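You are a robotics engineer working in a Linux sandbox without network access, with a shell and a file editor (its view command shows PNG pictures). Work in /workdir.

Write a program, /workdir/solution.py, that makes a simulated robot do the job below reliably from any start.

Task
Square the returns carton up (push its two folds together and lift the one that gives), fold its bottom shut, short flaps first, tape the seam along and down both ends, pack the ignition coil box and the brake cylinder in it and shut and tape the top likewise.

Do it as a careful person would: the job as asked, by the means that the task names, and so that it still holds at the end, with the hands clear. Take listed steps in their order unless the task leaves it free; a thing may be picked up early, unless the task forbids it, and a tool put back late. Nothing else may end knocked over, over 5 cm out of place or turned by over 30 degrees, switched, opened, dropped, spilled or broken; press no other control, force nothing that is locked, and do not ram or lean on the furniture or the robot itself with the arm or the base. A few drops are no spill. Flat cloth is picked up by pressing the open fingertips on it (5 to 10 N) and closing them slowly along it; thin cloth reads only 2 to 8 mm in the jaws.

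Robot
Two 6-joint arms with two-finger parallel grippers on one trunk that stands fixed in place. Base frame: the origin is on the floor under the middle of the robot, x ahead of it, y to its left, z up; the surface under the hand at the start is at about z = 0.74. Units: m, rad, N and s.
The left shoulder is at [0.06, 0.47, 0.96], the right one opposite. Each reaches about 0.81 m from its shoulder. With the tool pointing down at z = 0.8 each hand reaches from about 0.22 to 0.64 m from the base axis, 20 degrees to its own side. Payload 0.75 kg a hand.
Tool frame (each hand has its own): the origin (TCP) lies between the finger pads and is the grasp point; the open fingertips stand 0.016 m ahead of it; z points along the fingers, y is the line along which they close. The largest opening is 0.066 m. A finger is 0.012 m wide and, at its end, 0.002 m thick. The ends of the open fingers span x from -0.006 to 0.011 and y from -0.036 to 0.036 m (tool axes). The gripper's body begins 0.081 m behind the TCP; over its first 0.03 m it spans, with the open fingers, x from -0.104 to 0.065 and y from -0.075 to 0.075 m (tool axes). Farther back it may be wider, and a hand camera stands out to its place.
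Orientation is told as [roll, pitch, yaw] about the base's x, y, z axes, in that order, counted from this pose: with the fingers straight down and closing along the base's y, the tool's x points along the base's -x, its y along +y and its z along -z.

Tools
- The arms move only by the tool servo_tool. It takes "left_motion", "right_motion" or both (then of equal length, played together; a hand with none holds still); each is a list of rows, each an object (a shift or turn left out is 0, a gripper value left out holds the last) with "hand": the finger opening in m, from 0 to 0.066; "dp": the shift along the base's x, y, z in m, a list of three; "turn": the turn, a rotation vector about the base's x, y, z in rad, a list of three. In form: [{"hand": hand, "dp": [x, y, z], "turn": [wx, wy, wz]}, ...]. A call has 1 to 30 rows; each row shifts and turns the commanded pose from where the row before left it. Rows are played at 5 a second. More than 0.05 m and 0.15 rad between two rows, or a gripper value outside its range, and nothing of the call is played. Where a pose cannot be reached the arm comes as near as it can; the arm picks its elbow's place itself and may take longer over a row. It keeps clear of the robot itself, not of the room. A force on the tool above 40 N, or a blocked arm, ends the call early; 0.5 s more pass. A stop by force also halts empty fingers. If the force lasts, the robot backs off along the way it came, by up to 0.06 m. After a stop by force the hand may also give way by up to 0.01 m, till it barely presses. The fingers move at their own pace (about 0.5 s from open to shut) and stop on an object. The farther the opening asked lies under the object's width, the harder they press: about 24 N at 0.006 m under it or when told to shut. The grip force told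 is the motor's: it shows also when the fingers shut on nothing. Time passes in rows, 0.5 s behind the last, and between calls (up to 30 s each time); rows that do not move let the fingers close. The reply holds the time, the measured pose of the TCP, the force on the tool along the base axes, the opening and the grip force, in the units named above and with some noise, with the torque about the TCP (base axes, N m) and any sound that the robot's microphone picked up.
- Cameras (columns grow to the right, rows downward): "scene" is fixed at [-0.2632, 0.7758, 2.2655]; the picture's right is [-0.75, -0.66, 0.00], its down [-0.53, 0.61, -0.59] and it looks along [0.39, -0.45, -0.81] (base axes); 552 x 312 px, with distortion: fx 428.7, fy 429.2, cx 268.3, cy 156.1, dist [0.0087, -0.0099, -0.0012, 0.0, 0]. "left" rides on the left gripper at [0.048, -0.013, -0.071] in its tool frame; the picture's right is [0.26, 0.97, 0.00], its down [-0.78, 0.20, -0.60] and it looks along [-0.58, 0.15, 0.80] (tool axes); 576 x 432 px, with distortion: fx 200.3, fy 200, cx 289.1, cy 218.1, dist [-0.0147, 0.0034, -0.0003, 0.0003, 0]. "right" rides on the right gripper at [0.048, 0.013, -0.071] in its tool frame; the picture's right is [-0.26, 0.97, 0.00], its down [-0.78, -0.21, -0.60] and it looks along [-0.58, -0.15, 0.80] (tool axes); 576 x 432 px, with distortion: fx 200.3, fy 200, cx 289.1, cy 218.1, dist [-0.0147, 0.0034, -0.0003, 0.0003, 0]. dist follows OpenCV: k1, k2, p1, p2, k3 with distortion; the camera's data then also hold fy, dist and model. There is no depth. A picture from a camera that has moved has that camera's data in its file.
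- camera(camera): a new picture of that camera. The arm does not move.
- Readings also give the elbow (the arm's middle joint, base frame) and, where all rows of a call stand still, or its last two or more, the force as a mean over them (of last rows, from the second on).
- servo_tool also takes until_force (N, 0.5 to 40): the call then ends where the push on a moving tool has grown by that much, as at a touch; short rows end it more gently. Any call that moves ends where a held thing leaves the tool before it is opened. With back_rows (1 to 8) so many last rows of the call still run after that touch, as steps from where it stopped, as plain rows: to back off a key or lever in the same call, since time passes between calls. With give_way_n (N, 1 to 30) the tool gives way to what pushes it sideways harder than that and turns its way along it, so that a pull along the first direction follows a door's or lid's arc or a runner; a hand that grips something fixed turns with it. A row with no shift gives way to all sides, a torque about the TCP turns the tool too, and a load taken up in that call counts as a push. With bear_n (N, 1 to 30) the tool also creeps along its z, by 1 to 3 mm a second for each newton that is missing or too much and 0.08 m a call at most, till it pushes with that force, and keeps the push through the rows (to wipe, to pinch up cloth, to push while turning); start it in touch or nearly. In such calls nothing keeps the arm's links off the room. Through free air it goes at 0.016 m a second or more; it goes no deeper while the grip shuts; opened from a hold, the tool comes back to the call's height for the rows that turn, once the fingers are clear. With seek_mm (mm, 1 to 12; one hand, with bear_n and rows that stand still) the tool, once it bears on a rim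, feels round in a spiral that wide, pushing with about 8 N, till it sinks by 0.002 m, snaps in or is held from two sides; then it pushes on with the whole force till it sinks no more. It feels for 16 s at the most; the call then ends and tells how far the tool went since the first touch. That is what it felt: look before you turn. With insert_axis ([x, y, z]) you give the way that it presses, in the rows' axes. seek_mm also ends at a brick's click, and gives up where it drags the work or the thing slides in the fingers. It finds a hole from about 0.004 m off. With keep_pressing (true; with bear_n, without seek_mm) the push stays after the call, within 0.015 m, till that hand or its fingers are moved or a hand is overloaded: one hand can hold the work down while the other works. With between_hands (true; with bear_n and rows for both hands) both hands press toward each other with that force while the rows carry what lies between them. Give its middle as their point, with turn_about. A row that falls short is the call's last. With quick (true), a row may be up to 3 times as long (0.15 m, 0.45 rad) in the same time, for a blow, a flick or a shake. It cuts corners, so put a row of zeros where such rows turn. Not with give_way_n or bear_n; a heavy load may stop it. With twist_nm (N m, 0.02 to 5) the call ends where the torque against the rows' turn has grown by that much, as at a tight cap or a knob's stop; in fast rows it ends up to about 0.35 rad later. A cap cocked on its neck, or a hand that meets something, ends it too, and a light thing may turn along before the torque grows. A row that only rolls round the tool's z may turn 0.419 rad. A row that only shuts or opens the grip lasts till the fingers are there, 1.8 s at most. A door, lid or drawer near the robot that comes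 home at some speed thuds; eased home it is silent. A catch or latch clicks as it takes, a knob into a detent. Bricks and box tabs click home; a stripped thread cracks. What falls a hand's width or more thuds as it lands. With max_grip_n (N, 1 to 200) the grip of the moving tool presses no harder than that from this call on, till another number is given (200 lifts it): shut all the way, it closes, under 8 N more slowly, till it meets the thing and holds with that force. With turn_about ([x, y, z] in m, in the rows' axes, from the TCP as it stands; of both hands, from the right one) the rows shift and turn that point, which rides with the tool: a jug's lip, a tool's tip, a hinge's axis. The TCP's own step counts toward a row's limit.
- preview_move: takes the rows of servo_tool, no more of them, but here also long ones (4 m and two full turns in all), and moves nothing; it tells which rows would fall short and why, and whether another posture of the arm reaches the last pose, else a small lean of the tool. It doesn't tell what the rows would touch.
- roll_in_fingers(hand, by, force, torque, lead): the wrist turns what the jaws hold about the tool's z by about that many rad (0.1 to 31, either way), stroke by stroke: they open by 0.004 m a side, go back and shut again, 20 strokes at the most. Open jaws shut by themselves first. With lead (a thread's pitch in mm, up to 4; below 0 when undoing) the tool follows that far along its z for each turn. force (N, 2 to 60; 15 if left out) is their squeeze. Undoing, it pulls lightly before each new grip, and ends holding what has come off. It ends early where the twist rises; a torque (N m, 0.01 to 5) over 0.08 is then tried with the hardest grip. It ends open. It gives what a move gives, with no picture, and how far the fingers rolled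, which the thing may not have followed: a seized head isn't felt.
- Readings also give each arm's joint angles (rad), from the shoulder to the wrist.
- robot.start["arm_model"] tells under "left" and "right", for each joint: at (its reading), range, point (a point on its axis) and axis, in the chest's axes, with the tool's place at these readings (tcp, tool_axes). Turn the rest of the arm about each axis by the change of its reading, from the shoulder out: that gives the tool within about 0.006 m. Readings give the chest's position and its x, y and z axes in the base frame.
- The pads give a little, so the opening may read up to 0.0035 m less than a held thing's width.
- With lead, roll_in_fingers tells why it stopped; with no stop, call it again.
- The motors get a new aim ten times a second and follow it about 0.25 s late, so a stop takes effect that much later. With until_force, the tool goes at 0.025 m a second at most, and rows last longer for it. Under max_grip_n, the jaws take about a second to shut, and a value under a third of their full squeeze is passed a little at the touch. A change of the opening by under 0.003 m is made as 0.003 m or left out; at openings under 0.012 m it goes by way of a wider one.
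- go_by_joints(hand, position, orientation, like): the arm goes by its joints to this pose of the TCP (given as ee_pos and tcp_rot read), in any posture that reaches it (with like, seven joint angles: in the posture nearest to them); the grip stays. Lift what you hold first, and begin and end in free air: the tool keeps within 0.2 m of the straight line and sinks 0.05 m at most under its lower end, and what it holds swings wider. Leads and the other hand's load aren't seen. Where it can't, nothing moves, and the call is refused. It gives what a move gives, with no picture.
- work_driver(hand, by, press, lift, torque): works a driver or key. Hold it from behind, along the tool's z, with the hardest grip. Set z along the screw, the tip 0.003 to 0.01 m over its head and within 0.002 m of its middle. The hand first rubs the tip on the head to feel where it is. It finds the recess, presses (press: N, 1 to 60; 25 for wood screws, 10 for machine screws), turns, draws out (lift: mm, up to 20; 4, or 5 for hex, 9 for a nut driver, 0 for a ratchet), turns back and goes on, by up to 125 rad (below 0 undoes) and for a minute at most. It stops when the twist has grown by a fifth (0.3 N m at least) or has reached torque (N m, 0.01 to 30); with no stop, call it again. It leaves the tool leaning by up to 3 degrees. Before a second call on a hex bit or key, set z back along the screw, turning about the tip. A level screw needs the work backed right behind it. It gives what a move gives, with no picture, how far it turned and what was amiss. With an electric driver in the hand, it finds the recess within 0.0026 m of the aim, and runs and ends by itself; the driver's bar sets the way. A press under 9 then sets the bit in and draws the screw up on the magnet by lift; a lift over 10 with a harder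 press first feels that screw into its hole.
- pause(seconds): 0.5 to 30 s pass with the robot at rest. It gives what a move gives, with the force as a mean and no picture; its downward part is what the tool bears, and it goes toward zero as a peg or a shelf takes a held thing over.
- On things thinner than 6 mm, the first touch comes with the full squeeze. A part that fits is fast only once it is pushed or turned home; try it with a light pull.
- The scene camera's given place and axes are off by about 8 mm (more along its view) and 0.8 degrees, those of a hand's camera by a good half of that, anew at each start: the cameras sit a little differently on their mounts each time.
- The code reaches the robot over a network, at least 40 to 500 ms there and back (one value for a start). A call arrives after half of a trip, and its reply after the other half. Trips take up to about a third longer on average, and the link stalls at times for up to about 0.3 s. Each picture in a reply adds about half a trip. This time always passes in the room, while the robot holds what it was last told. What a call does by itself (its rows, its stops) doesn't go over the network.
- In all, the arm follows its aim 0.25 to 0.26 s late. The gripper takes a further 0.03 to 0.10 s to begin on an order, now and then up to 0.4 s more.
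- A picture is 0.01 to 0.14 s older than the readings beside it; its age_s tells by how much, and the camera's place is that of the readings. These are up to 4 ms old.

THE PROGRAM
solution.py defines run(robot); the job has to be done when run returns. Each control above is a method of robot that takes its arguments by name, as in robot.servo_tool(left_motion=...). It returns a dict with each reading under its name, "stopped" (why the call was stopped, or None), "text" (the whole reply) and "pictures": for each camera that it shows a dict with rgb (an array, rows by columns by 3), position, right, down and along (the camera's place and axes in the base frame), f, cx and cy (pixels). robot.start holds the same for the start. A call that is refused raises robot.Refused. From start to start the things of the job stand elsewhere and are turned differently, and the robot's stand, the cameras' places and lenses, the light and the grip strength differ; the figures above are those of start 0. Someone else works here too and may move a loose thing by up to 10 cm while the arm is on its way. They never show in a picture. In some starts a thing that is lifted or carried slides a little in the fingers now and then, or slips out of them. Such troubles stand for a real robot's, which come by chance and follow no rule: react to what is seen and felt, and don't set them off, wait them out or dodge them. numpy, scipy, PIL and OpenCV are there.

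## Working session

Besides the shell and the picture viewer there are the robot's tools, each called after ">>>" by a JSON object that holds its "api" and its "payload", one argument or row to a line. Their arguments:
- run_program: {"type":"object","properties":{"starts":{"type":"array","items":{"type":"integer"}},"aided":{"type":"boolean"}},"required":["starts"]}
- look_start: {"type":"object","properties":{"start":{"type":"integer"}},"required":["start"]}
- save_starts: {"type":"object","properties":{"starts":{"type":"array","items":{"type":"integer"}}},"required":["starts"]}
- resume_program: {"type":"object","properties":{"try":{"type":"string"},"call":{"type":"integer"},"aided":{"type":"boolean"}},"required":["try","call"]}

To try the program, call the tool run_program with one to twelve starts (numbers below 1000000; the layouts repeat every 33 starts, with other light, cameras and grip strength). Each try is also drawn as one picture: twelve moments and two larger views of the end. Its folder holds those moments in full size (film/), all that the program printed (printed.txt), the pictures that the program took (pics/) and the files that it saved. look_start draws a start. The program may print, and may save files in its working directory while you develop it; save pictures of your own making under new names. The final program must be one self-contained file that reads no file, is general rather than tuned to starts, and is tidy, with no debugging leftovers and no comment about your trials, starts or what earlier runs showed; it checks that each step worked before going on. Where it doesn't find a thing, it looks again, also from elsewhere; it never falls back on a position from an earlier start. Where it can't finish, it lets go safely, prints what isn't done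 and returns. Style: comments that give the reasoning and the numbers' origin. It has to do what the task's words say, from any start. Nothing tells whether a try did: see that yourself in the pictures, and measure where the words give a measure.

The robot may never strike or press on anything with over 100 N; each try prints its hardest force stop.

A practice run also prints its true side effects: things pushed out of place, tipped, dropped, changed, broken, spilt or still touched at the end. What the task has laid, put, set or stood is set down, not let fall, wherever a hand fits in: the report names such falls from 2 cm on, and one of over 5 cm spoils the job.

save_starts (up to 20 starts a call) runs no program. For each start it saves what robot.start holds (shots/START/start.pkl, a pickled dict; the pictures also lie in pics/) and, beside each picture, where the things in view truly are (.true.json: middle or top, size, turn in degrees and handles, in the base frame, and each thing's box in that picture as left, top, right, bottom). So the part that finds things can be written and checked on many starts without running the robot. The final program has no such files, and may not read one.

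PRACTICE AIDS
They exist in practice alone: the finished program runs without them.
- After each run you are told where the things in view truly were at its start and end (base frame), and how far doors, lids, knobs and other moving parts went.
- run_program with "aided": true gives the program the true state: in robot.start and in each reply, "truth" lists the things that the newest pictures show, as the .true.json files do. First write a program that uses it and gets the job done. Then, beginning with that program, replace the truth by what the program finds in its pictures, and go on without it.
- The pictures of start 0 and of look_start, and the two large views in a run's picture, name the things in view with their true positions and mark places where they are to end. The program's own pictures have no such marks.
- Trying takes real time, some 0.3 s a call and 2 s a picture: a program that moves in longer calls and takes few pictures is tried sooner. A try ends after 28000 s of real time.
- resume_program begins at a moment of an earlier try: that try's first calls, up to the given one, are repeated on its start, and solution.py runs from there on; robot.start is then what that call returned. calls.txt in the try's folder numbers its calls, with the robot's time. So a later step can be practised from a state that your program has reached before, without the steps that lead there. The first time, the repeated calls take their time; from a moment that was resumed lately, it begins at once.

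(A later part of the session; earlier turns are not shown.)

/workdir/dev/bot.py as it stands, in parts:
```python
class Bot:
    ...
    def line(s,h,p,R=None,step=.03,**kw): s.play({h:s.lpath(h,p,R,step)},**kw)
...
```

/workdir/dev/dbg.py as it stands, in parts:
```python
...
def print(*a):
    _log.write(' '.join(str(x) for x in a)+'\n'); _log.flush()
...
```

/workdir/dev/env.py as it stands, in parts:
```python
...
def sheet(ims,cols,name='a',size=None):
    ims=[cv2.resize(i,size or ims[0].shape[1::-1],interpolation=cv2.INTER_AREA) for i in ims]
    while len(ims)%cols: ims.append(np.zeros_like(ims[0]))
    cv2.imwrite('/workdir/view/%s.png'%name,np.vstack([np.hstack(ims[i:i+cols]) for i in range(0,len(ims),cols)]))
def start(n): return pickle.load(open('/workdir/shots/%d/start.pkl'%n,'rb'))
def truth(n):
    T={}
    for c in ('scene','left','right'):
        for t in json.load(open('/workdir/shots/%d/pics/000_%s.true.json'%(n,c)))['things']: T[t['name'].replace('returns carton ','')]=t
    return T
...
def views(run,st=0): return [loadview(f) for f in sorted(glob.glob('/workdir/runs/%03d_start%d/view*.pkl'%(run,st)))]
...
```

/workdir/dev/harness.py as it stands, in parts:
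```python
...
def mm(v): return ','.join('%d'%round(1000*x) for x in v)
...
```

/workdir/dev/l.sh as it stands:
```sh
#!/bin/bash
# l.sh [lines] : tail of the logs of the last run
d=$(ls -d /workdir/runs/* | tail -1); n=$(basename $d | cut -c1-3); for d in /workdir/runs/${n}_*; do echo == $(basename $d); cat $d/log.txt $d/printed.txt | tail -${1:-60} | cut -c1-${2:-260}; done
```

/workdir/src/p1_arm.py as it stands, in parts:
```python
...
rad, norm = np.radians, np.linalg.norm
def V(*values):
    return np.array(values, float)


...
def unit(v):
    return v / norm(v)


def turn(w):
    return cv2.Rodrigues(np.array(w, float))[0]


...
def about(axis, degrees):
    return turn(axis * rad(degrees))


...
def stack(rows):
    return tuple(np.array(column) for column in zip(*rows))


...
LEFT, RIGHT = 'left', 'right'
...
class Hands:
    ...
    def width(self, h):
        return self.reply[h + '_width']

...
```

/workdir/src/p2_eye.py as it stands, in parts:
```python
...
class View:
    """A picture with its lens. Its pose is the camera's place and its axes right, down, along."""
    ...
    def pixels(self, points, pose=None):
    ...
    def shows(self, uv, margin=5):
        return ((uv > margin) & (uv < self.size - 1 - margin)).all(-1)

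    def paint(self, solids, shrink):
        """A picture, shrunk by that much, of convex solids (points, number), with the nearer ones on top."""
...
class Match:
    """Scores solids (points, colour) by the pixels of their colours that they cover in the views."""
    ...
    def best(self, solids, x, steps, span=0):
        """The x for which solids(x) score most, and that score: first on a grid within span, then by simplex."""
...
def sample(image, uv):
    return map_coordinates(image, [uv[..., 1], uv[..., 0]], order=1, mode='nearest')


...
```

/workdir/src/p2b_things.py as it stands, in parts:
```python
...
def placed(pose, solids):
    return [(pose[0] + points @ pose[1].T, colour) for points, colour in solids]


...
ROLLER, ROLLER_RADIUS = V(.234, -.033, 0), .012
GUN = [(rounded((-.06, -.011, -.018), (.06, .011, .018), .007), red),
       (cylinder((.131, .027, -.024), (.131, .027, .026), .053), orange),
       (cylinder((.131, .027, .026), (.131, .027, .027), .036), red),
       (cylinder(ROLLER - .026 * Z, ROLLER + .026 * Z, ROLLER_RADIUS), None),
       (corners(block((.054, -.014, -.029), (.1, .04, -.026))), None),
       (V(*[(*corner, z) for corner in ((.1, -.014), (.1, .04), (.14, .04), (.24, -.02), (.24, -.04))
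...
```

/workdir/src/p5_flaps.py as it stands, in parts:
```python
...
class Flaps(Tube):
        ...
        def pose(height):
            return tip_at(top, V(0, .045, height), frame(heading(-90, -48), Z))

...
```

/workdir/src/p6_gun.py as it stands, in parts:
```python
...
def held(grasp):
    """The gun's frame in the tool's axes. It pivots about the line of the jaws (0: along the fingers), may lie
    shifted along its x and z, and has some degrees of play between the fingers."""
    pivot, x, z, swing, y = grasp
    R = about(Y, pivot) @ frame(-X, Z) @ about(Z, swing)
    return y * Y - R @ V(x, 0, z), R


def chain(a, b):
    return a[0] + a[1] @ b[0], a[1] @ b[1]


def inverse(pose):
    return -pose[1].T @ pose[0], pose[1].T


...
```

```bash
cd /workdir/dev; ./l.sh 70 130 | sed 's/ W89.*//'; python3 - <<'EOF'
from env import *
vs=views(84)
sheet([v.rgb[:,:,::-1] for v in vs[:2]+vs[3:8:2]+vs[8:]],4,size=(432,324))
EOF
```

```text
== 084_start0
   gun  pivot 43.5 swing -7.1 at -3,0,-8 w23.5 | roller 0,-227,68 th 69 lat 0
#293 t584  R(398,-478,1203) e-1,-2,-4 F0,0,-1 w24 r(347,-293,876) W90 b:r94,f90,b90 t:
   gun  pivot 43.6 swing -6.6 at -4,1,-8 w23.5 | roller 35,-276,40 th 73 lat -3
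#295 t585  R(429,-506,1178) e-2,-2,-4 F0,-1,0 w23 b:f90,b90 t:
   gun  pivot 44.9 swing -6.0 at -4,1,-8 w23.1 | roller 67,-323,13 th 76 lat -4
#297 t586  R(461,-535,1153) e-2,-3,-4 F1,0,0 w23 b:b90 t:
   gun  pivot 46.6 swing -4.7 at -4,1,-8 w22.8 | roller 98,-370,-13 th 79 lat -5
#299 t588  R(493,-560,1128) e-1,-1,-4 F1,0,0 w23 b: t:
   gun  pivot 46.9 swing -4.4 at -3,1,-7 w22.8 | roller 133,-416,-36 th 83 lat -8
#301 t589  R(525,-588,1102) e-2,-2,-5 F-7,3,-6 w22 b: t:
   gun  pivot 49.4 swing -2.6 at -4,1,-8 w22.1 | roller 160,-461,-62 th 86 lat -8
#303 t590  R(557,-615,1078) e-1,-2,-3 F-7,3,-5 w22 b: t:
   gun  pivot 51.2 swing -0.5 at -5,2,-7 w21.8 | roller 192,-503,-86 th 88 lat -9
#305 t591  R(587,-642,1051) e-2,-1,-5 F-7,4,-3 w22 b: t:
   gun  pivot 51.5 swing -0.5 at -4,3,-7 w21.8 | roller 223,-553,-107 th 92 lat -11
== mark back 316 t615 cpu1
```

View /workdir/view/a.png

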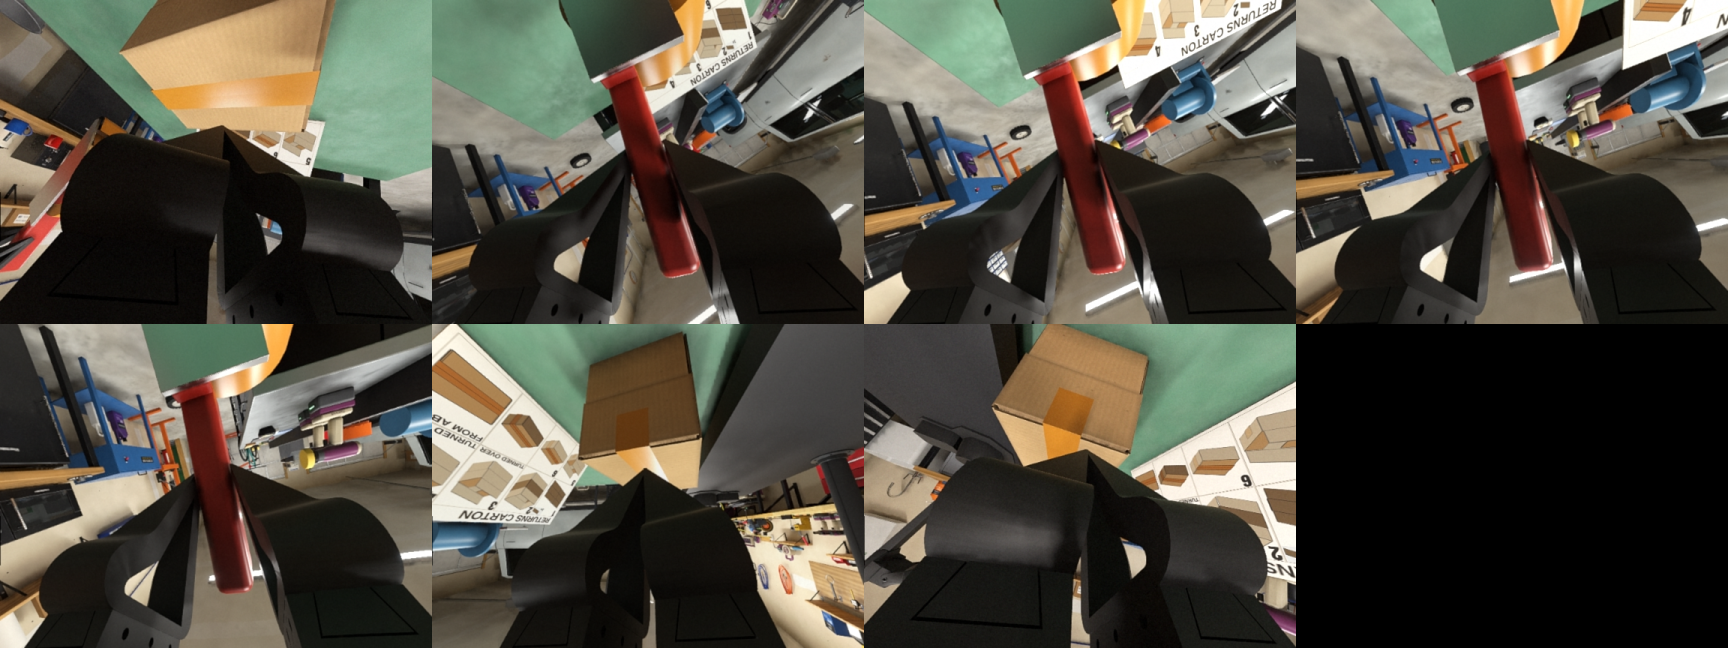

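```bash
cd /workdir
cd dev; cat > a.py <<'EOF'
from env import *
def truegun(v):
    g=v.T['red tape gun']; p,R=v.tool[RIGHT]; c=V(*g['centre']); h=V(*g['handles'][0])
    e=unit(c-h); n=unit(np.cross(e,R[:,1])); gx=turn(-n*.1808)@e; G=h,np.column_stack([gx,np.cross(n,gx),n])
    p,R=chain(inverse(v.tool[RIGHT]),G); o=-R.T@p
    return V(np.degrees(math.atan2(R[0,0],R[2,0])),o[0],o[2],np.degrees(math.asin(R[1,0])),o[1])
if __name__=='__main__':
  vs=[v for v in views(78)+views(79)+views(84) if v.hand==RIGHT and 'red tape gun' in v.T and v.width[RIGHT]>.015 and v.width[RIGHT]<.03]
  ims=[]
  for v in vs:
    v.hidden=[]; t=truegun(v)
    def solids(x): return placed(chain(v.tool[RIGHT],held(V(x[0],x[1],x[2],x[3],0))),GUN)
    M=Match([v],[red,orange],2)
    t0=time.time(); x,s=M.best(solids,V(t[0]+8,0,-.007,0),V(6,.01,.006,4),V(20,0,0,0))
    print(np.round(t*V(1,1e3,1e3,1,1e3),1),np.round(x*V(1,1e3,1e3,1),1),round(s),round(time.time()-t0,2))
    im=v.rgb[:,:,::-1].copy(); P=v.paint([(p,{red:1,orange:2,None:3}[c]) for p,c in solids(x)],1)
    im[cv2.Canny(P*80,10,20)>0]=(0,255,0); ims.append(im)
  sheet(ims[::2],3,size=(576,432))
EOF
python3 a.py
```

```text
[3.1 0.5 2.2 0.2 2.6] [ 1.7 -1.4 -3.5  1.1] 4963 0.05
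[15.5  0.2 -1.2  0.4  2.9] [13.9  0.2 -4.7  0.4] 4916 0.04
[29.9 -0.2 -3.6 -0.4  1.9] [39.5  4.2 -7.1  1.5] 4153 0.06
[33.8  0.5 -4.6 -0.6  2.4] [39.1  2.9 -9.3  0.9] 4296 0.05
[43.7  1.5 -7.3 -0.6  2.5] [ 44.3   1.8 -11.3   0.5] 3924 0.05
[43.6 -0.5 -7.4 -0.2  2. ] [ 46.7   3.4 -10.2   0.2] 3692 0.04
[43.4  1.2 -6.8 -0.5  2.4] [ 47.1   2.  -10.5   0.1] 3215 0.04
[43.5 -0.7 -7.9 -0.9  1.8] [ 47.6   3.5 -10.1   0.3] 3716 0.05
[ 43.7   0.8 -10.3   0.3   1.5] [ 46.6   3.  -11.1   0.4] 3715 0.04
[43.6 -3.6 -7.7 -6.6  0.8] [ 51.    0.4 -12.4  -5.9] 3304 0.07
[44.9 -3.8 -7.6 -6.   1. ] [ 51.9   0.5 -12.2  -4.6] 3162 0.06
[46.5 -4.1 -7.8 -4.1  2. ] [ 50.6  -0.3 -14.4  -3.2] 3214 0.05
[46.3 -3.2 -7.1 -4.4  1. ] [ 53.6   4.7 -14.8  -2.9] 3208 0.05
[49.4 -3.8 -7.6 -2.1  2.5] [ 51.6   0.1 -14.4  -1.4] 3283 0.07
[51.2 -5.2 -7.1 -0.5  2.4] [ 54.6   0.8 -14.7   1. ] 3268 0.05
[50.8 -3.9 -7.   0.2  3.6] [ 54.5   2.3 -13.7   0.9] 3257 0.06
```

View /workdir/view/a.png

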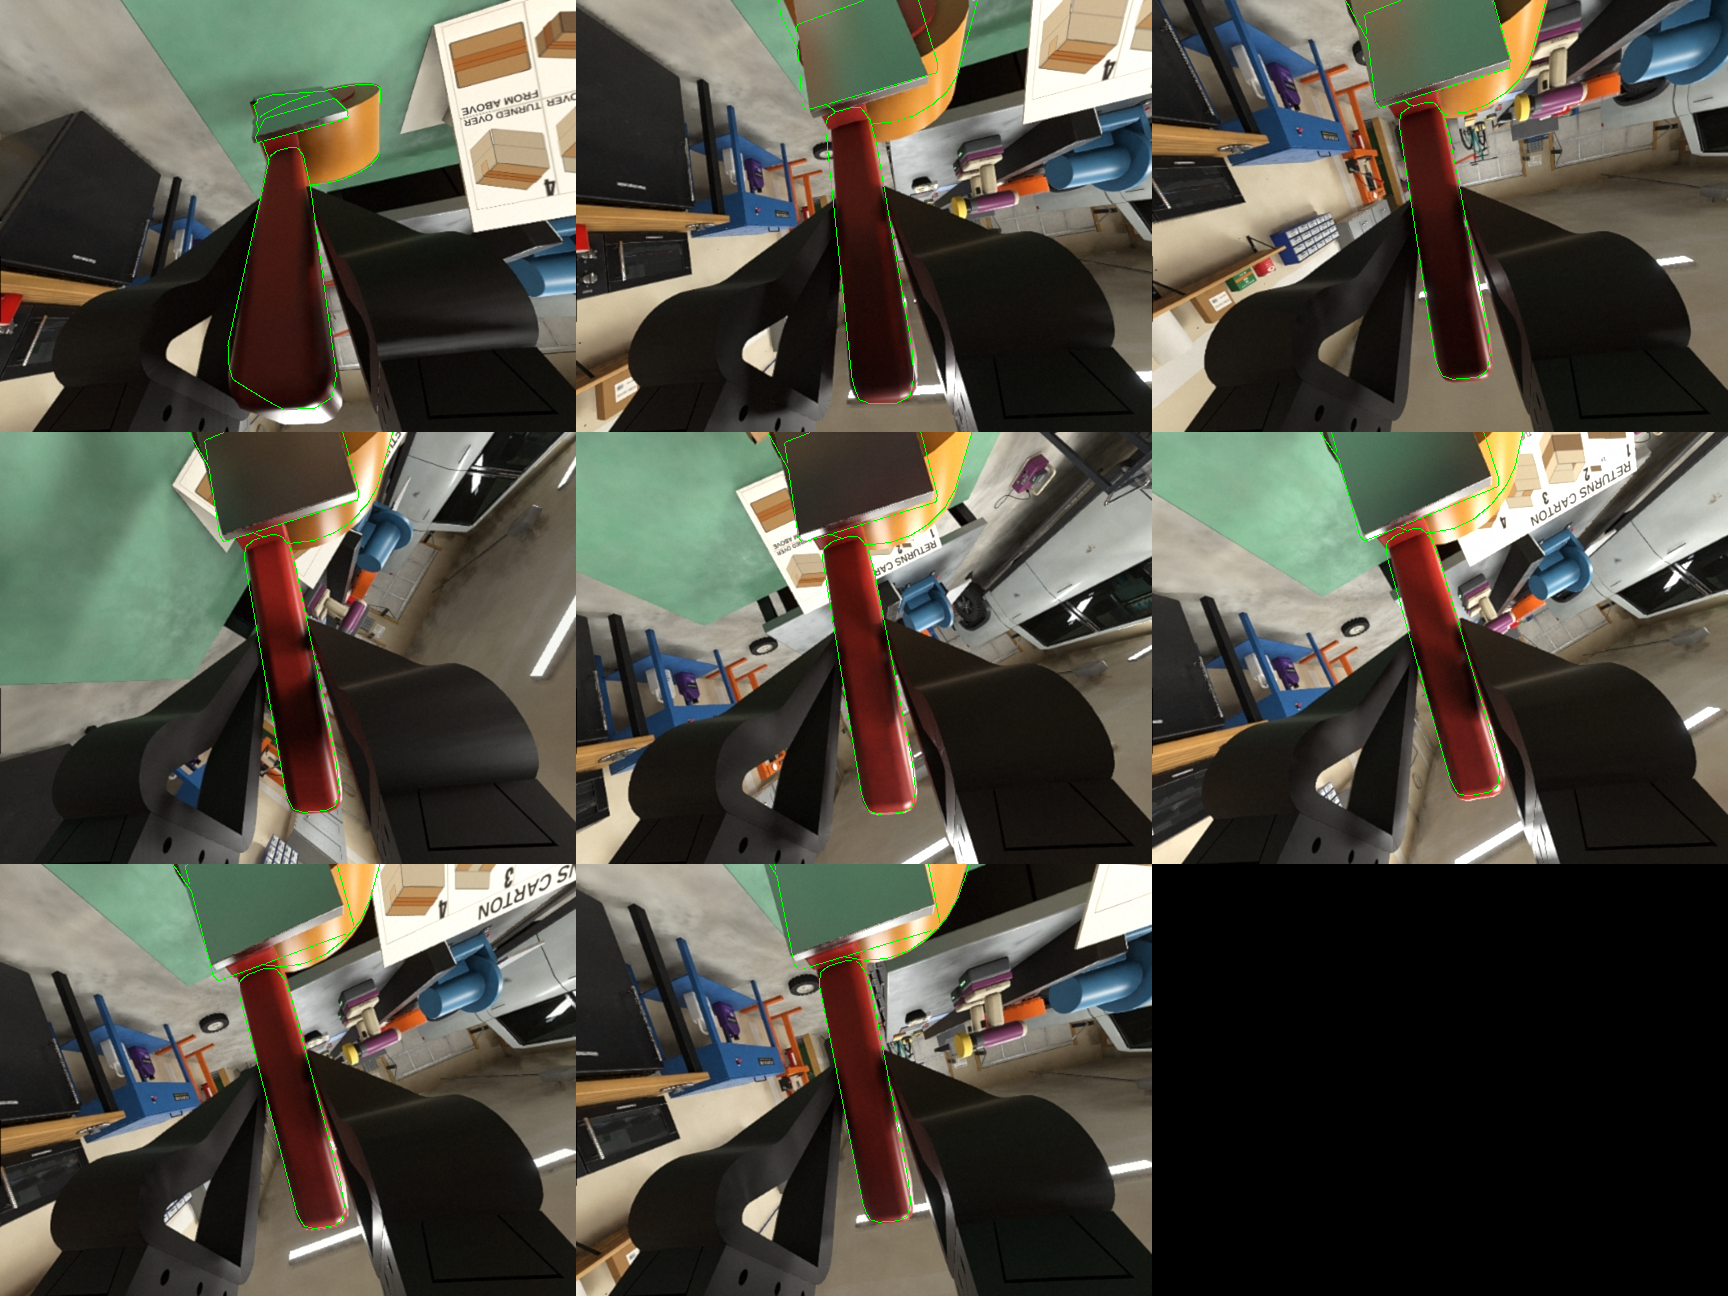

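```bash
cd /workdir/dev; cat > b.py <<'EOF'
from a import *
vs=views(79); print([(v.hand,v.width,'red tape gun' in v.T) for v in vs])
ims=[]
t=truegun(vs[0]); print(np.round(t*V(1,1e3,1e3,1,1e3),1))
for sel in ([0],[1],[2],[0,1],[0,2],[1,2],[0,1,2]):
    use=[vs[i] for i in sel]
    for v in use:
        if v.hand==RIGHT: v.hidden=[]
        else: v.hidden=[b for b in v.hidden if not(abs(b[2]-b[2][0])<1e-9).all()]
    tool=vs[1].tool[RIGHT]
    def solids(x): return placed(chain(tool,held(V(x[0],x[1],x[2],x[3],0))),GUN)
    M=Match(use,[red,orange],2)
    x,s=M.best(solids,V(t[0]+8,0,-.007,0),V(6,.01,.006,4),V(20,0,0,0))
    print(sel,np.round(x*V(1,1e3,1e3,1),1),round(s),mm(chain(chain(tool,held(V(*x,0))),(ROLLER,np.eye(3)))[0]-chain(chain(tool,held(t)),(ROLLER,np.eye(3)))[0]) if (mm:=lambda v:np.round(v*1000)) else 0)
for v in vs:
    im=v.rgb[:,:,::-1].copy(); P=v.paint([(p,{red:1,orange:2,None:3}[c]) for p,c in solids(x)],1)
    im[cv2.Canny(P*80,10,20)>0]=(0,255,0); ims.append(im)
sheet(ims,3)
print([np.round(v.tool[RIGHT][0],4) for v in vs])
EOF
python3 b.py
```

```text
[('right', {'left': 0.0, 'right': 0.0218}, True), ('left', {'left': 0.0, 'right': 0.0218}, True), ('left', {'left': 0.0, 'right': 0.0218}, True)]
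[ 43.7   0.8 -10.3   0.3   1.5]
[0] [ 46.9   2.9 -11.4   0.4] 3717 [-11.  -3.   1.]
[1] [40.4  2.4 -7.   1.1] 1578 [10.  3.  2.]
[2] [19.4  7.8 -4.6  3.2] 221 [86. 16. 29.]
[0, 1] [ 43.7   1.2 -11.1   0.3] 5216 [ 1. -1. -0.]
[0, 2] [ 43.9   1.7 -11.2   0.3] 3391 [ 0. -2.  0.]
[1, 2] [39.9  3.5 -6.5  1.4] 1408 [11.  4.  4.]
[0, 1, 2] [ 42.5   0.8 -10.3   0.5] 4937 [ 5.  0. -0.]
[array([ 0.3425, -0.2951,  1.2597]), array([ 0.3432, -0.2951,  1.2594]), array([ 0.3431, -0.2952,  1.2593])]
```

View /workdir/view/a.png

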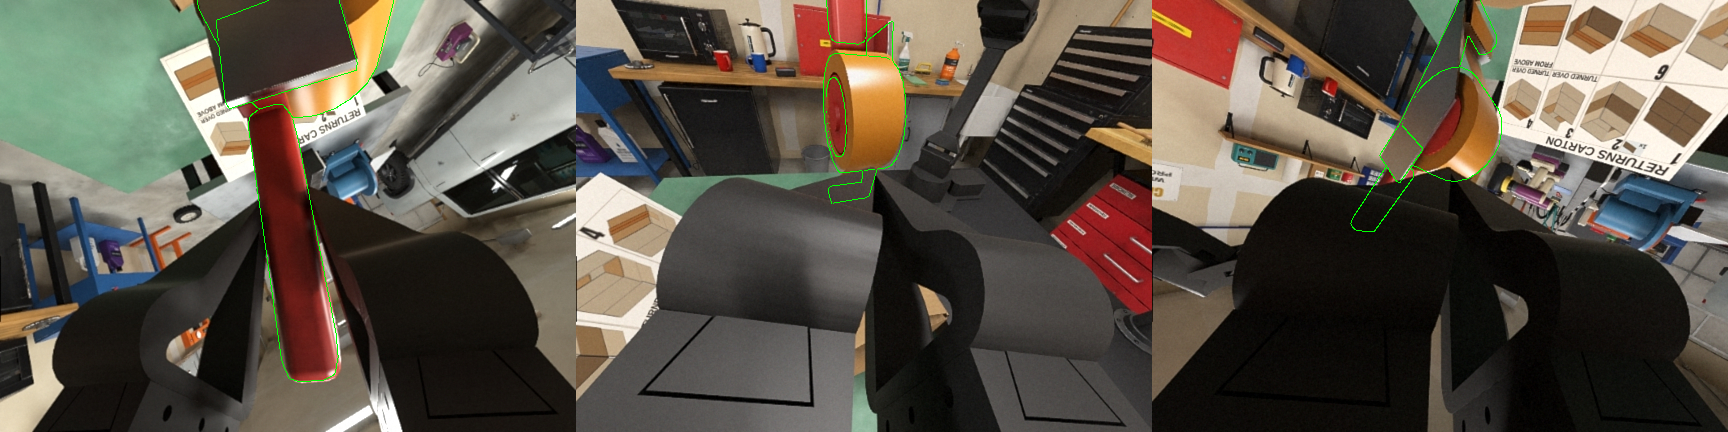

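```bash
cd /workdir/dev; cat > c.py <<'EOF'
from env import *
vs=[v for v in views(77) if v.hand==LEFT]
ims=[]
for v in vs:
  for n in ('ignition coil box','brake cylinder'):
    if n in v.T:
        uv=v.pixels(V(*v.T[n]['centre'])); d=norm(V(*v.T[n]['centre'])-v.pose[0]); r=int(200*.075/d)
        if v.shows(uv,r) and d<.33:
            x,y=np.int32(uv); ims.append(cv2.resize(v.rgb[y-r:y+r,x-r:x+r,::-1],(300,300),interpolation=cv2.INTER_CUBIC)); print(n,round(d,2),v.T[n]['centre'],v.T[n]['yaw'])
sheet(ims,5)
EOF
python3 c.py
```

```text
ignition coil box 0.2 [0.461, 0.373, 0.767] -166.0
brake cylinder 0.24 [0.409, 0.245, 0.763] 80.0
ignition coil box 0.19 [0.461, 0.373, 0.767] -166.0
brake cylinder 0.26 [0.409, 0.245, 0.763] 80.0
ignition coil box 0.2 [0.461, 0.373, 0.767] -166.0
brake cylinder 0.15 [0.409, 0.245, 0.763] 80.0
brake cylinder 0.2 [0.409, 0.245, 0.763] 80.0
ignition coil box 0.21 [0.461, 0.373, 0.767] -166.0
brake cylinder 0.2 [0.409, 0.245, 0.763] 80.0
brake cylinder 0.2 [0.409, 0.245, 0.763] 80.0
```

View /workdir/view/a.png

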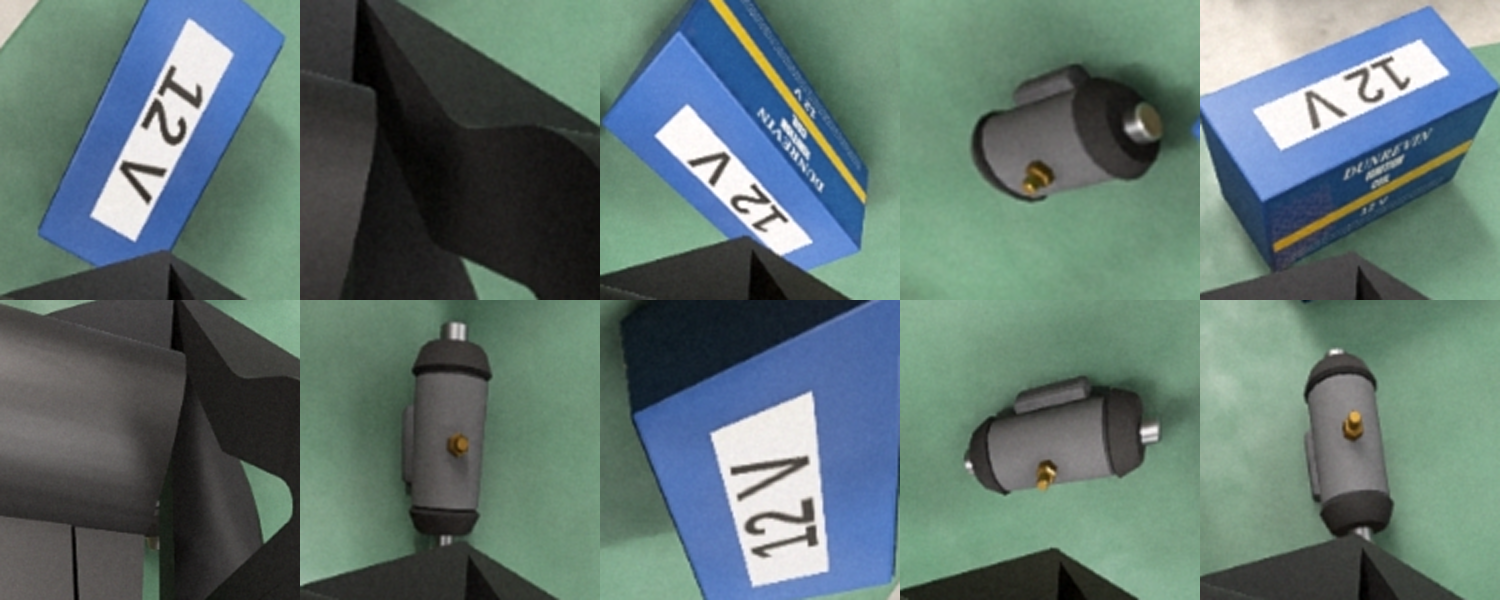

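```bash
cd /workdir/dev; cat > c.py <<'EOF'
from env import *
def shift(v):
    c=V(-.31,.18); P=np.stack([v.red,v.yellow],-1)[::3,::3].reshape(-1,2); P=P[v.light[::3,::3].ravel()>3.5]
    for r in (.2,.15,.12,.12,.12): 
        k=norm(P-c,axis=1)<r
        if k.sum()<20: return c*np.nan,0
        c=np.median(P[k],0)
    return c,k.mean()
for n in range(33):
    T=truth(n); s=start(n); o='%2d'%n
    if 'returns carton' in T:
        t=T['returns carton']; a=rad(t['yaw']); c=V(*t['centre'][:2])+.085*V(math.cos(a),math.sin(a)); o+=' C(%.2f,%.2f,%3d)'%(*c,t['yaw']+90)
    for k,l in (('carton leaflet','L'),('ignition coil box','B'),('brake cylinder','Z')):
        o+=' %s(%.2f,%.2f,%d)'%(l,*T[k]['centre'][:2],T[k]['yaw']+90*(l=='L')) if k in T else ' %s?'%l
    for cam in ('scene','left','right'):
        v=View(s['pictures'][cam]); g,f=shift(v); o+=' | %.2f %.2f'%tuple(g)
        P=np.stack([v.red,v.yellow],-1)[::2,::2].reshape(-1,2); 
        if 'returns carton' in T:
            R=about(Z,t['yaw']+90); pts=V(*c,.75)+np.array([(x,y,0) for x in np.linspace(-.11,.11,9) for y in np.linspace(-.18,.18,13)])@R.T
            uv=v.pixels(pts); uv=uv[v.shows(uv)]; q=np.c_[sample(v.red,uv),sample(v.yellow,uv)]; q=q[(q[:,0]>g[0]+.4)&(q[:,1]>g[1]+.12)]
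            o+=' c%.2f %.2f'%tuple(np.median(q,0)-g) if len(q)>12 else ' c--'
    print(o)
EOF
python3 c.py
```

```text
 0 C(0.35,-0.15,  0) L(0.68,-0.15,0) B(0.46,0.37,-166) Z(0.41,0.24,80) | -0.31 0.17 c0.53 0.18 | -0.25 0.18 c0.50 0.20 | -0.29 0.20 c0.53 0.18
 1 C(0.36,-0.09, 25) L(0.69,-0.19,-8) B(0.54,0.19,-119) Z(0.34,0.19,-175) | -0.34 0.01 c0.51 0.16 | -0.25 0.18 c0.49 0.19 | -0.34 0.21 c0.53 0.17
 2 L(0.65,-0.24,13) B(0.50,0.16,-40) Z(0.63,0.21,146) | -0.27 0.20 | -0.29 0.18 | -0.25 0.23
 3 L(0.73,-0.27,1) B(0.70,0.19,-130) Z(0.32,0.13,-172) | -0.27 0.19 | -0.25 0.17 | -0.35 0.13
 4 L? B(0.61,0.24,120) Z(0.38,0.16,0) | -0.37 0.18 | -0.34 0.21 | -0.34 0.18
 5 C(0.32,-0.21, -5) L(0.69,-0.25,0) B(0.55,0.15,-76) Z(0.30,0.09,-83) | -0.27 0.17 c0.50 0.18 | -0.28 0.15 c0.48 0.18 | -0.26 0.20 c0.54 0.18
 6 C(0.31,-0.11,  9) L(0.62,-0.20,-11) B(0.59,0.38,70) Z(0.42,0.37,177) | -0.29 0.16 c0.50 0.19 | -0.32 0.13 c0.49 0.18 | -0.27 0.17 c0.50 0.18
 7 L? B(0.47,0.19,-48) Z(0.34,0.28,-71) | -0.31 0.20 | -0.20 0.22 | -0.32 0.21
 8 C(0.34,-0.17,  4) L(0.72,-0.27,-8) B(0.30,0.20,62) Z(0.48,0.15,57) | -0.30 0.14 c0.49 0.18 | -0.23 0.17 c0.49 0.19 | -0.29 0.18 c0.52 0.18
 9 L(0.72,-0.20,2) B(0.69,0.22,174) Z(0.52,0.17,-156) | -0.28 0.17 | -0.30 0.21 | -0.26 0.21
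10 C(0.33,-0.12, 18) L(0.65,-0.02,3) B(0.50,0.33,165) Z(0.38,0.30,51) | -0.38 0.11 c0.49 0.17 | -0.32 0.14 c0.47 0.18 | -0.40 0.12 c0.54 0.17
11 L? B(0.59,0.18,95) Z(0.44,0.32,-156) | -0.31 0.13 | -0.26 0.19 | -0.30 0.14
12 C(0.32,-0.17, -9) L(0.65,-0.08,1) B(0.31,0.23,-43) Z(0.45,0.19,-130) | -0.27 0.21 c0.49 0.19 | -0.27 0.23 c0.54 0.22 | -0.29 0.21 c0.50 0.18
13 C(0.35,-0.22, 23) L(0.60,-0.10,18) B(0.42,0.24,-5) Z(0.29,0.20,-78) | -0.27 0.15 c0.49 0.18 | -0.27 0.16 c0.48 0.19 | -0.29 0.20 c0.54 0.17
14 C(0.46,-0.25, 22) L? B(0.63,0.16,-136) Z(0.50,0.23,86) | -0.33 0.17 c0.47 0.17 | -0.32 0.15 c0.45 0.19 | -0.33 0.16 c0.46 0.18
15 L(0.76,-0.29,17) B(0.72,0.23,-3) Z(0.30,0.09,-58) | -0.23 0.22 | -0.22 0.28 | -0.23 0.24
16 C(0.26,-0.14,  5) L(0.57,-0.28,-7) B(0.55,0.17,-19) Z(0.44,0.29,60) | -0.29 0.16 c0.51 0.17 | -0.31 0.12 c-- | -0.40 0.15 c0.54 0.17
17 L? B(0.67,0.22,169) Z(0.43,0.23,109) | -0.30 0.17 | -0.31 0.17 | -0.28 0.20
18 L(0.73,-0.07,-3) B(0.59,0.28,99) Z(0.42,0.36,-19) | -0.31 0.20 | -0.32 0.23 | -0.24 0.24
19 C(0.30,-0.20,  0) L(0.63,-0.20,0) B(0.45,0.27,111) Z(0.29,0.21,-92) | -0.28 0.16 c0.50 0.18 | -0.27 0.16 c0.47 0.19 | -0.27 0.17 c0.50 0.17
20 C(0.36,-0.15,  0) L(0.69,-0.22,-15) B(0.49,0.19,36) Z(0.32,0.20,8) | -0.31 0.12 c0.49 0.18 | -0.26 0.14 c0.49 0.19 | -0.36 0.14 c0.53 0.17
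21 C(0.38,-0.26, 24) L(0.66,-0.17,7) B(0.50,0.19,6) Z(0.46,0.09,145) | -0.32 0.16 c0.51 0.19 | -0.31 0.15 c0.49 0.19 | -0.33 0.20 c0.55 0.18
22 C(0.40,-0.20,  0) L? B(0.63,0.23,-58) Z(0.45,0.28,-35) | -0.34 0.13 c0.47 0.15 | -0.31 0.13 c-- | -0.24 0.13 c0.45 0.17
23 C(0.40,-0.20,-18) L(0.74,-0.21,-2) B(0.73,0.25,86) Z(0.35,0.28,159) | -0.28 0.19 c0.51 0.17 | -0.35 0.16 c-- | -0.25 0.18 c0.49 0.18
24 C(0.34,-0.05, -4) L(0.66,0.01,-11) B(0.34,0.41,-166) Z(0.31,0.29,114) | -0.31 0.18 c0.52 0.17 | -0.33 0.16 c0.52 0.19 | -0.33 0.19 c0.54 0.17
25 L(0.67,-0.31,-11) B(0.55,0.21,-125) Z(0.45,0.14,-77) | -0.26 0.23 | -0.32 0.26 | -0.26 0.22
26 L(0.63,-0.30,0) B(0.39,0.26,1) Z(0.59,0.15,92) | -0.30 0.23 | -0.30 0.25 | -0.30 0.24
27 L(0.62,-0.10,5) B(0.72,0.27,83) Z(0.58,0.18,79) | -0.28 0.10 | -0.36 0.12 | -0.32 0.11
28 L? B(0.62,0.21,148) Z(0.38,0.22,104) | -0.34 0.17 | -0.37 0.21 | -0.35 0.16
29 L? B(0.59,0.24,-8) Z(0.37,0.19,-121) | -0.22 0.18 | -0.28 0.19 | -0.29 0.19
30 C(0.30,-0.30,  0) L(0.63,-0.30,0) B(0.55,0.15,-67) Z(0.34,0.14,-44) | -0.36 0.16 c0.52 0.18 | -0.38 0.21 c-- | -0.35 0.17 c0.54 0.18
31 C(0.37,-0.25, 17) L? B(0.54,0.14,-100) Z(0.42,0.16,-81) | -0.30 0.19 c0.52 0.18 | -0.31 0.22 c-- | -0.28 0.22 c0.52 0.18
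32 L(0.66,-0.21,2) B(0.43,0.14,163) Z(0.63,0.19,64) | -0.27 0.16 | -0.28 0.17 | -0.30 0.16
```

```bash
cd /workdir/dev; cat > c.py <<'EOF'
from env import *
ims=[]
xs=np.arange(1.1,0,-.005); ys=np.arange(.8,-1.1,-.005)
P=np.stack([*np.meshgrid(xs,ys,indexing='ij'),np.full((len(xs),len(ys)),.74)],-1)
for n in range(33):
    s=start(n); T=truth(n); G=np.zeros(P.shape[:2]); S=G.copy()
    for cam in ('scene','left','right'):
        v=View(s['pictures'][cam]); uv=v.pixels(P); ok=v.shows(uv,1)&((P-v.pose[0])@v.pose[1][:,2]>.05)
        G+=ok*(sample(v.red,uv)<-.16)*(abs(sample(v.yellow,uv)-.18)<.17); S+=ok
    im=np.zeros((*G.shape,3),np.uint8); im[S>0]=90; im[G>0]=(60,200,60)
    px=lambda p:(int((.8-p[1])/.005),int((1.1-p[0])/.005))
    for k,c in (('ignition coil box',(255,80,0)),('brake cylinder',(0,0,0)),('carton leaflet',(255,255,255))):
        if k in T:
            t=T[k]; R=about(Z,t['yaw']); cv2.polylines(im,[np.int32([px(V(*t['centre'])+R@V(a*t['size'][0]/2,b*t['size'][1]/2,0)) for a,b in((1,1),(1,-1),(-1,-1),(-1,1))])],True,c,2)
    for y in (.4,0,-.4,-.8): cv2.line(im,px((0,y)),px((1.1,y)),(0,0,200),1)
    for x in (.2,.5,.8): cv2.line(im,px((x,.8)),px((x,-1.1)),(0,0,200),1)
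    cv2.putText(im,str(n),(3,16),0,.6,(0,255,255),2); ims.append(im)
sheet(ims,5)
EOF
python3 c.py
```

```text
(no output)
```

View /workdir/view/a.png

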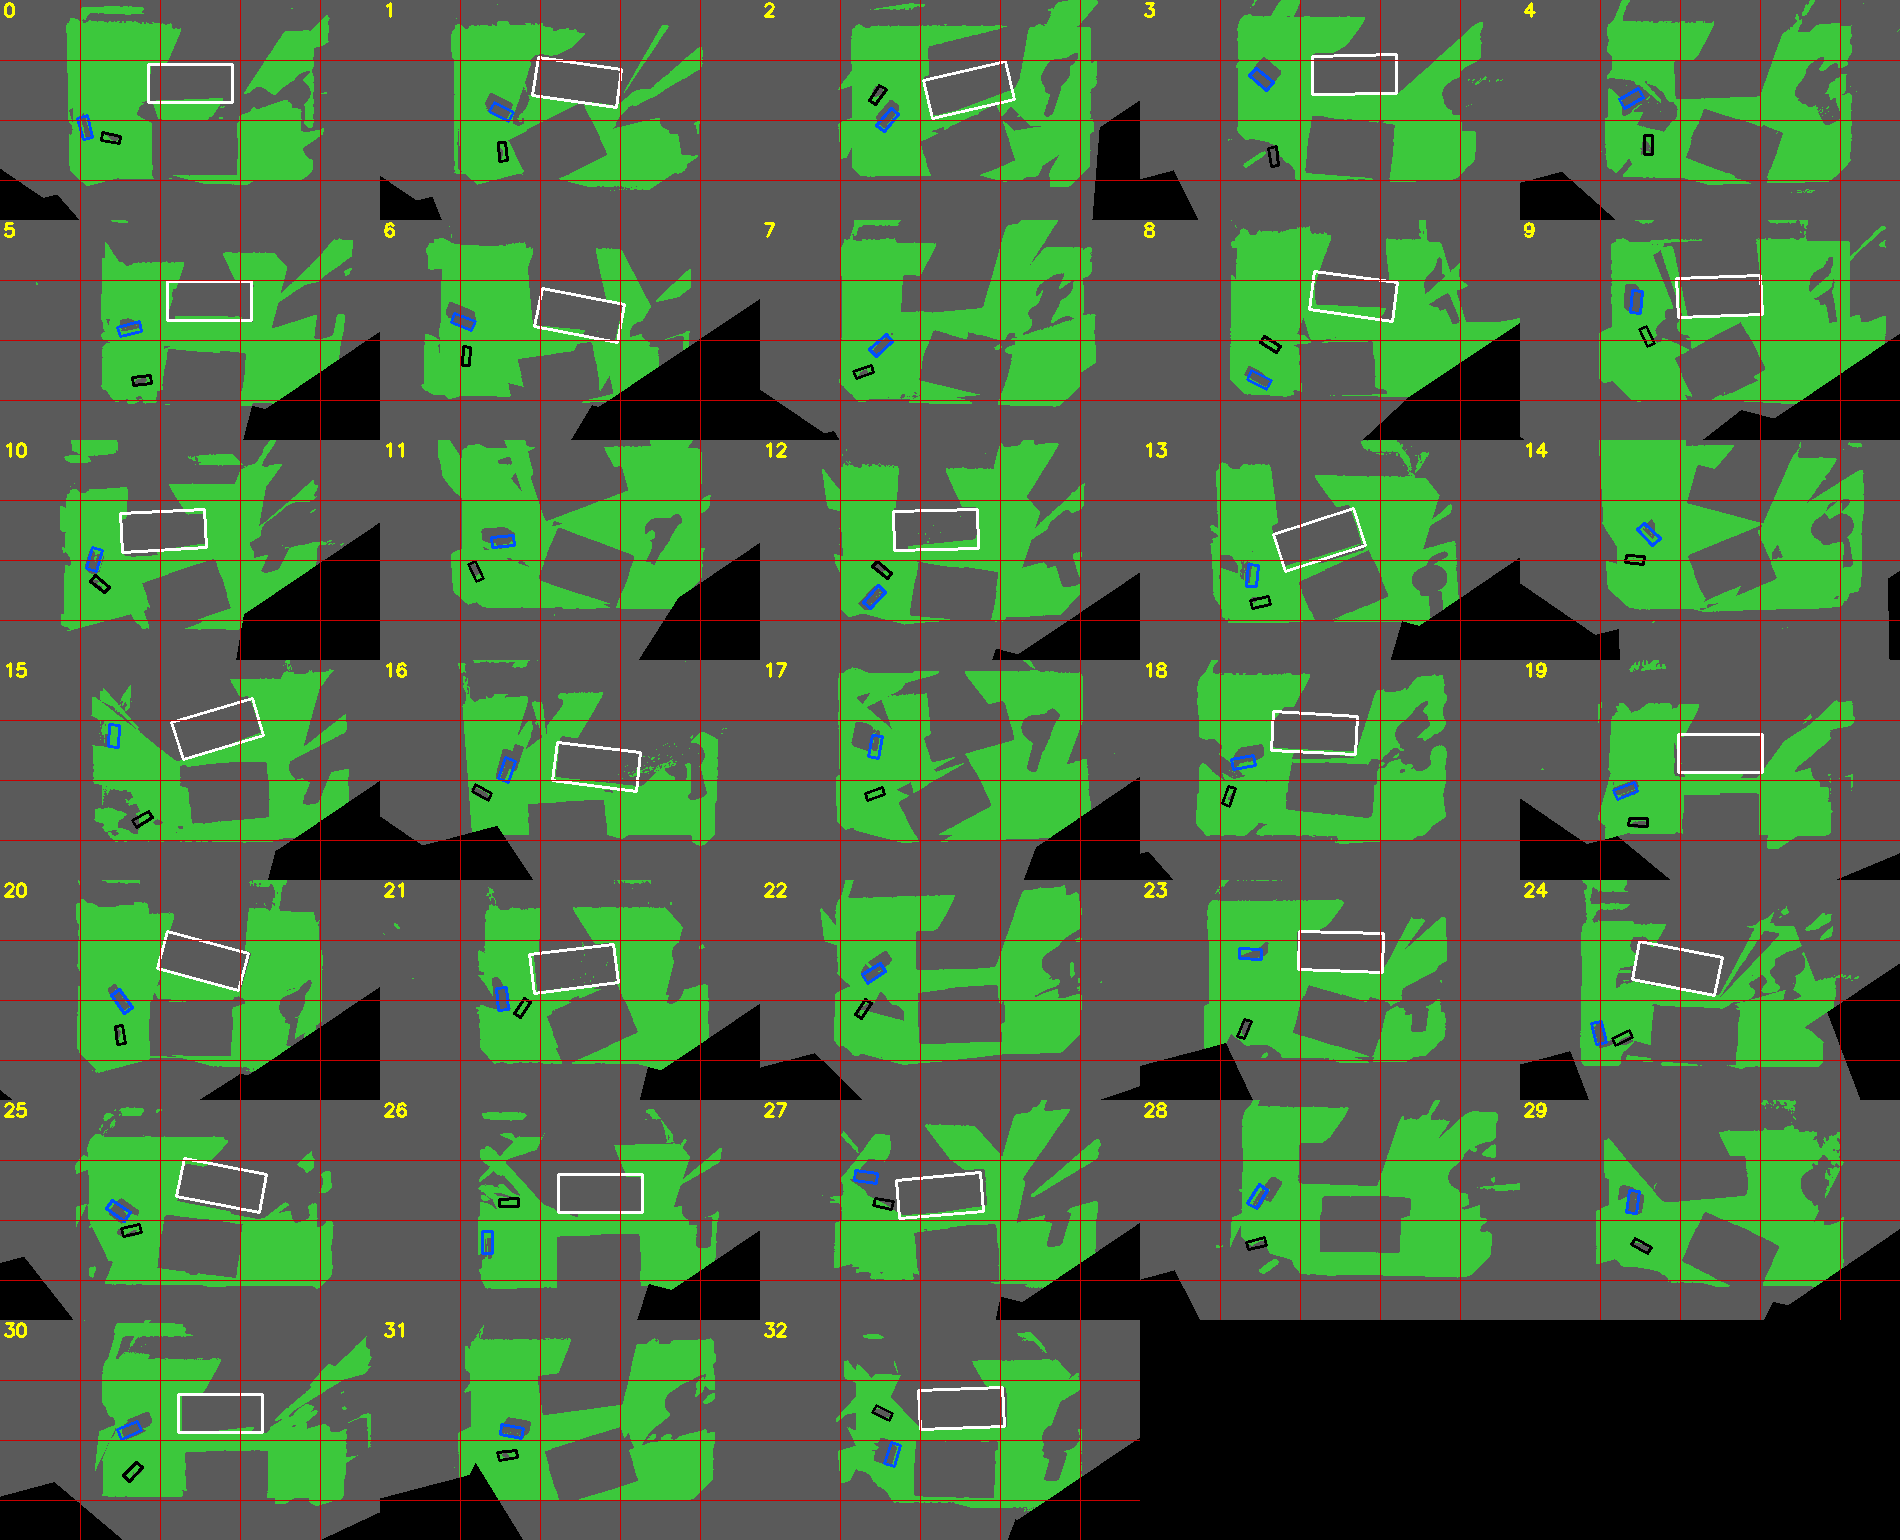

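```bash
cd /workdir/dev; cat > c.py <<'EOF'
from env import *
vs=views(84); use=[vs[0],vs[-2],vs[-1],views(79)[1],views(77)[2],vs[3]]
ims=[]
for v in use:
    a=np.hstack([v.rgb[:,:,::-1],cv2.applyColorMap(np.uint8(np.clip((v.red+.5)/2,0,1)*255),cv2.COLORMAP_TURBO),cv2.applyColorMap(np.uint8(np.clip((v.yellow+.5)/2,0,1)*255),cv2.COLORMAP_TURBO)])[:240]
    ims.append(a)
bar=cv2.applyColorMap(np.uint8(np.tile(np.linspace(0,255,1728),(240,1))),cv2.COLORMAP_TURBO)[:30]
for t in np.arange(-.5,1.5,.25): cv2.putText(bar,'|%g'%t,(int((t+.5)/2*1728),20),0,.6,(255,255,255),2)
cv2.imwrite('../view/a.png',cv2.resize(np.vstack(ims+[bar]),None,fx=.8,fy=.8,interpolation=cv2.INTER_AREA))
EOF
python3 c.py
```

```text
(no output)
```

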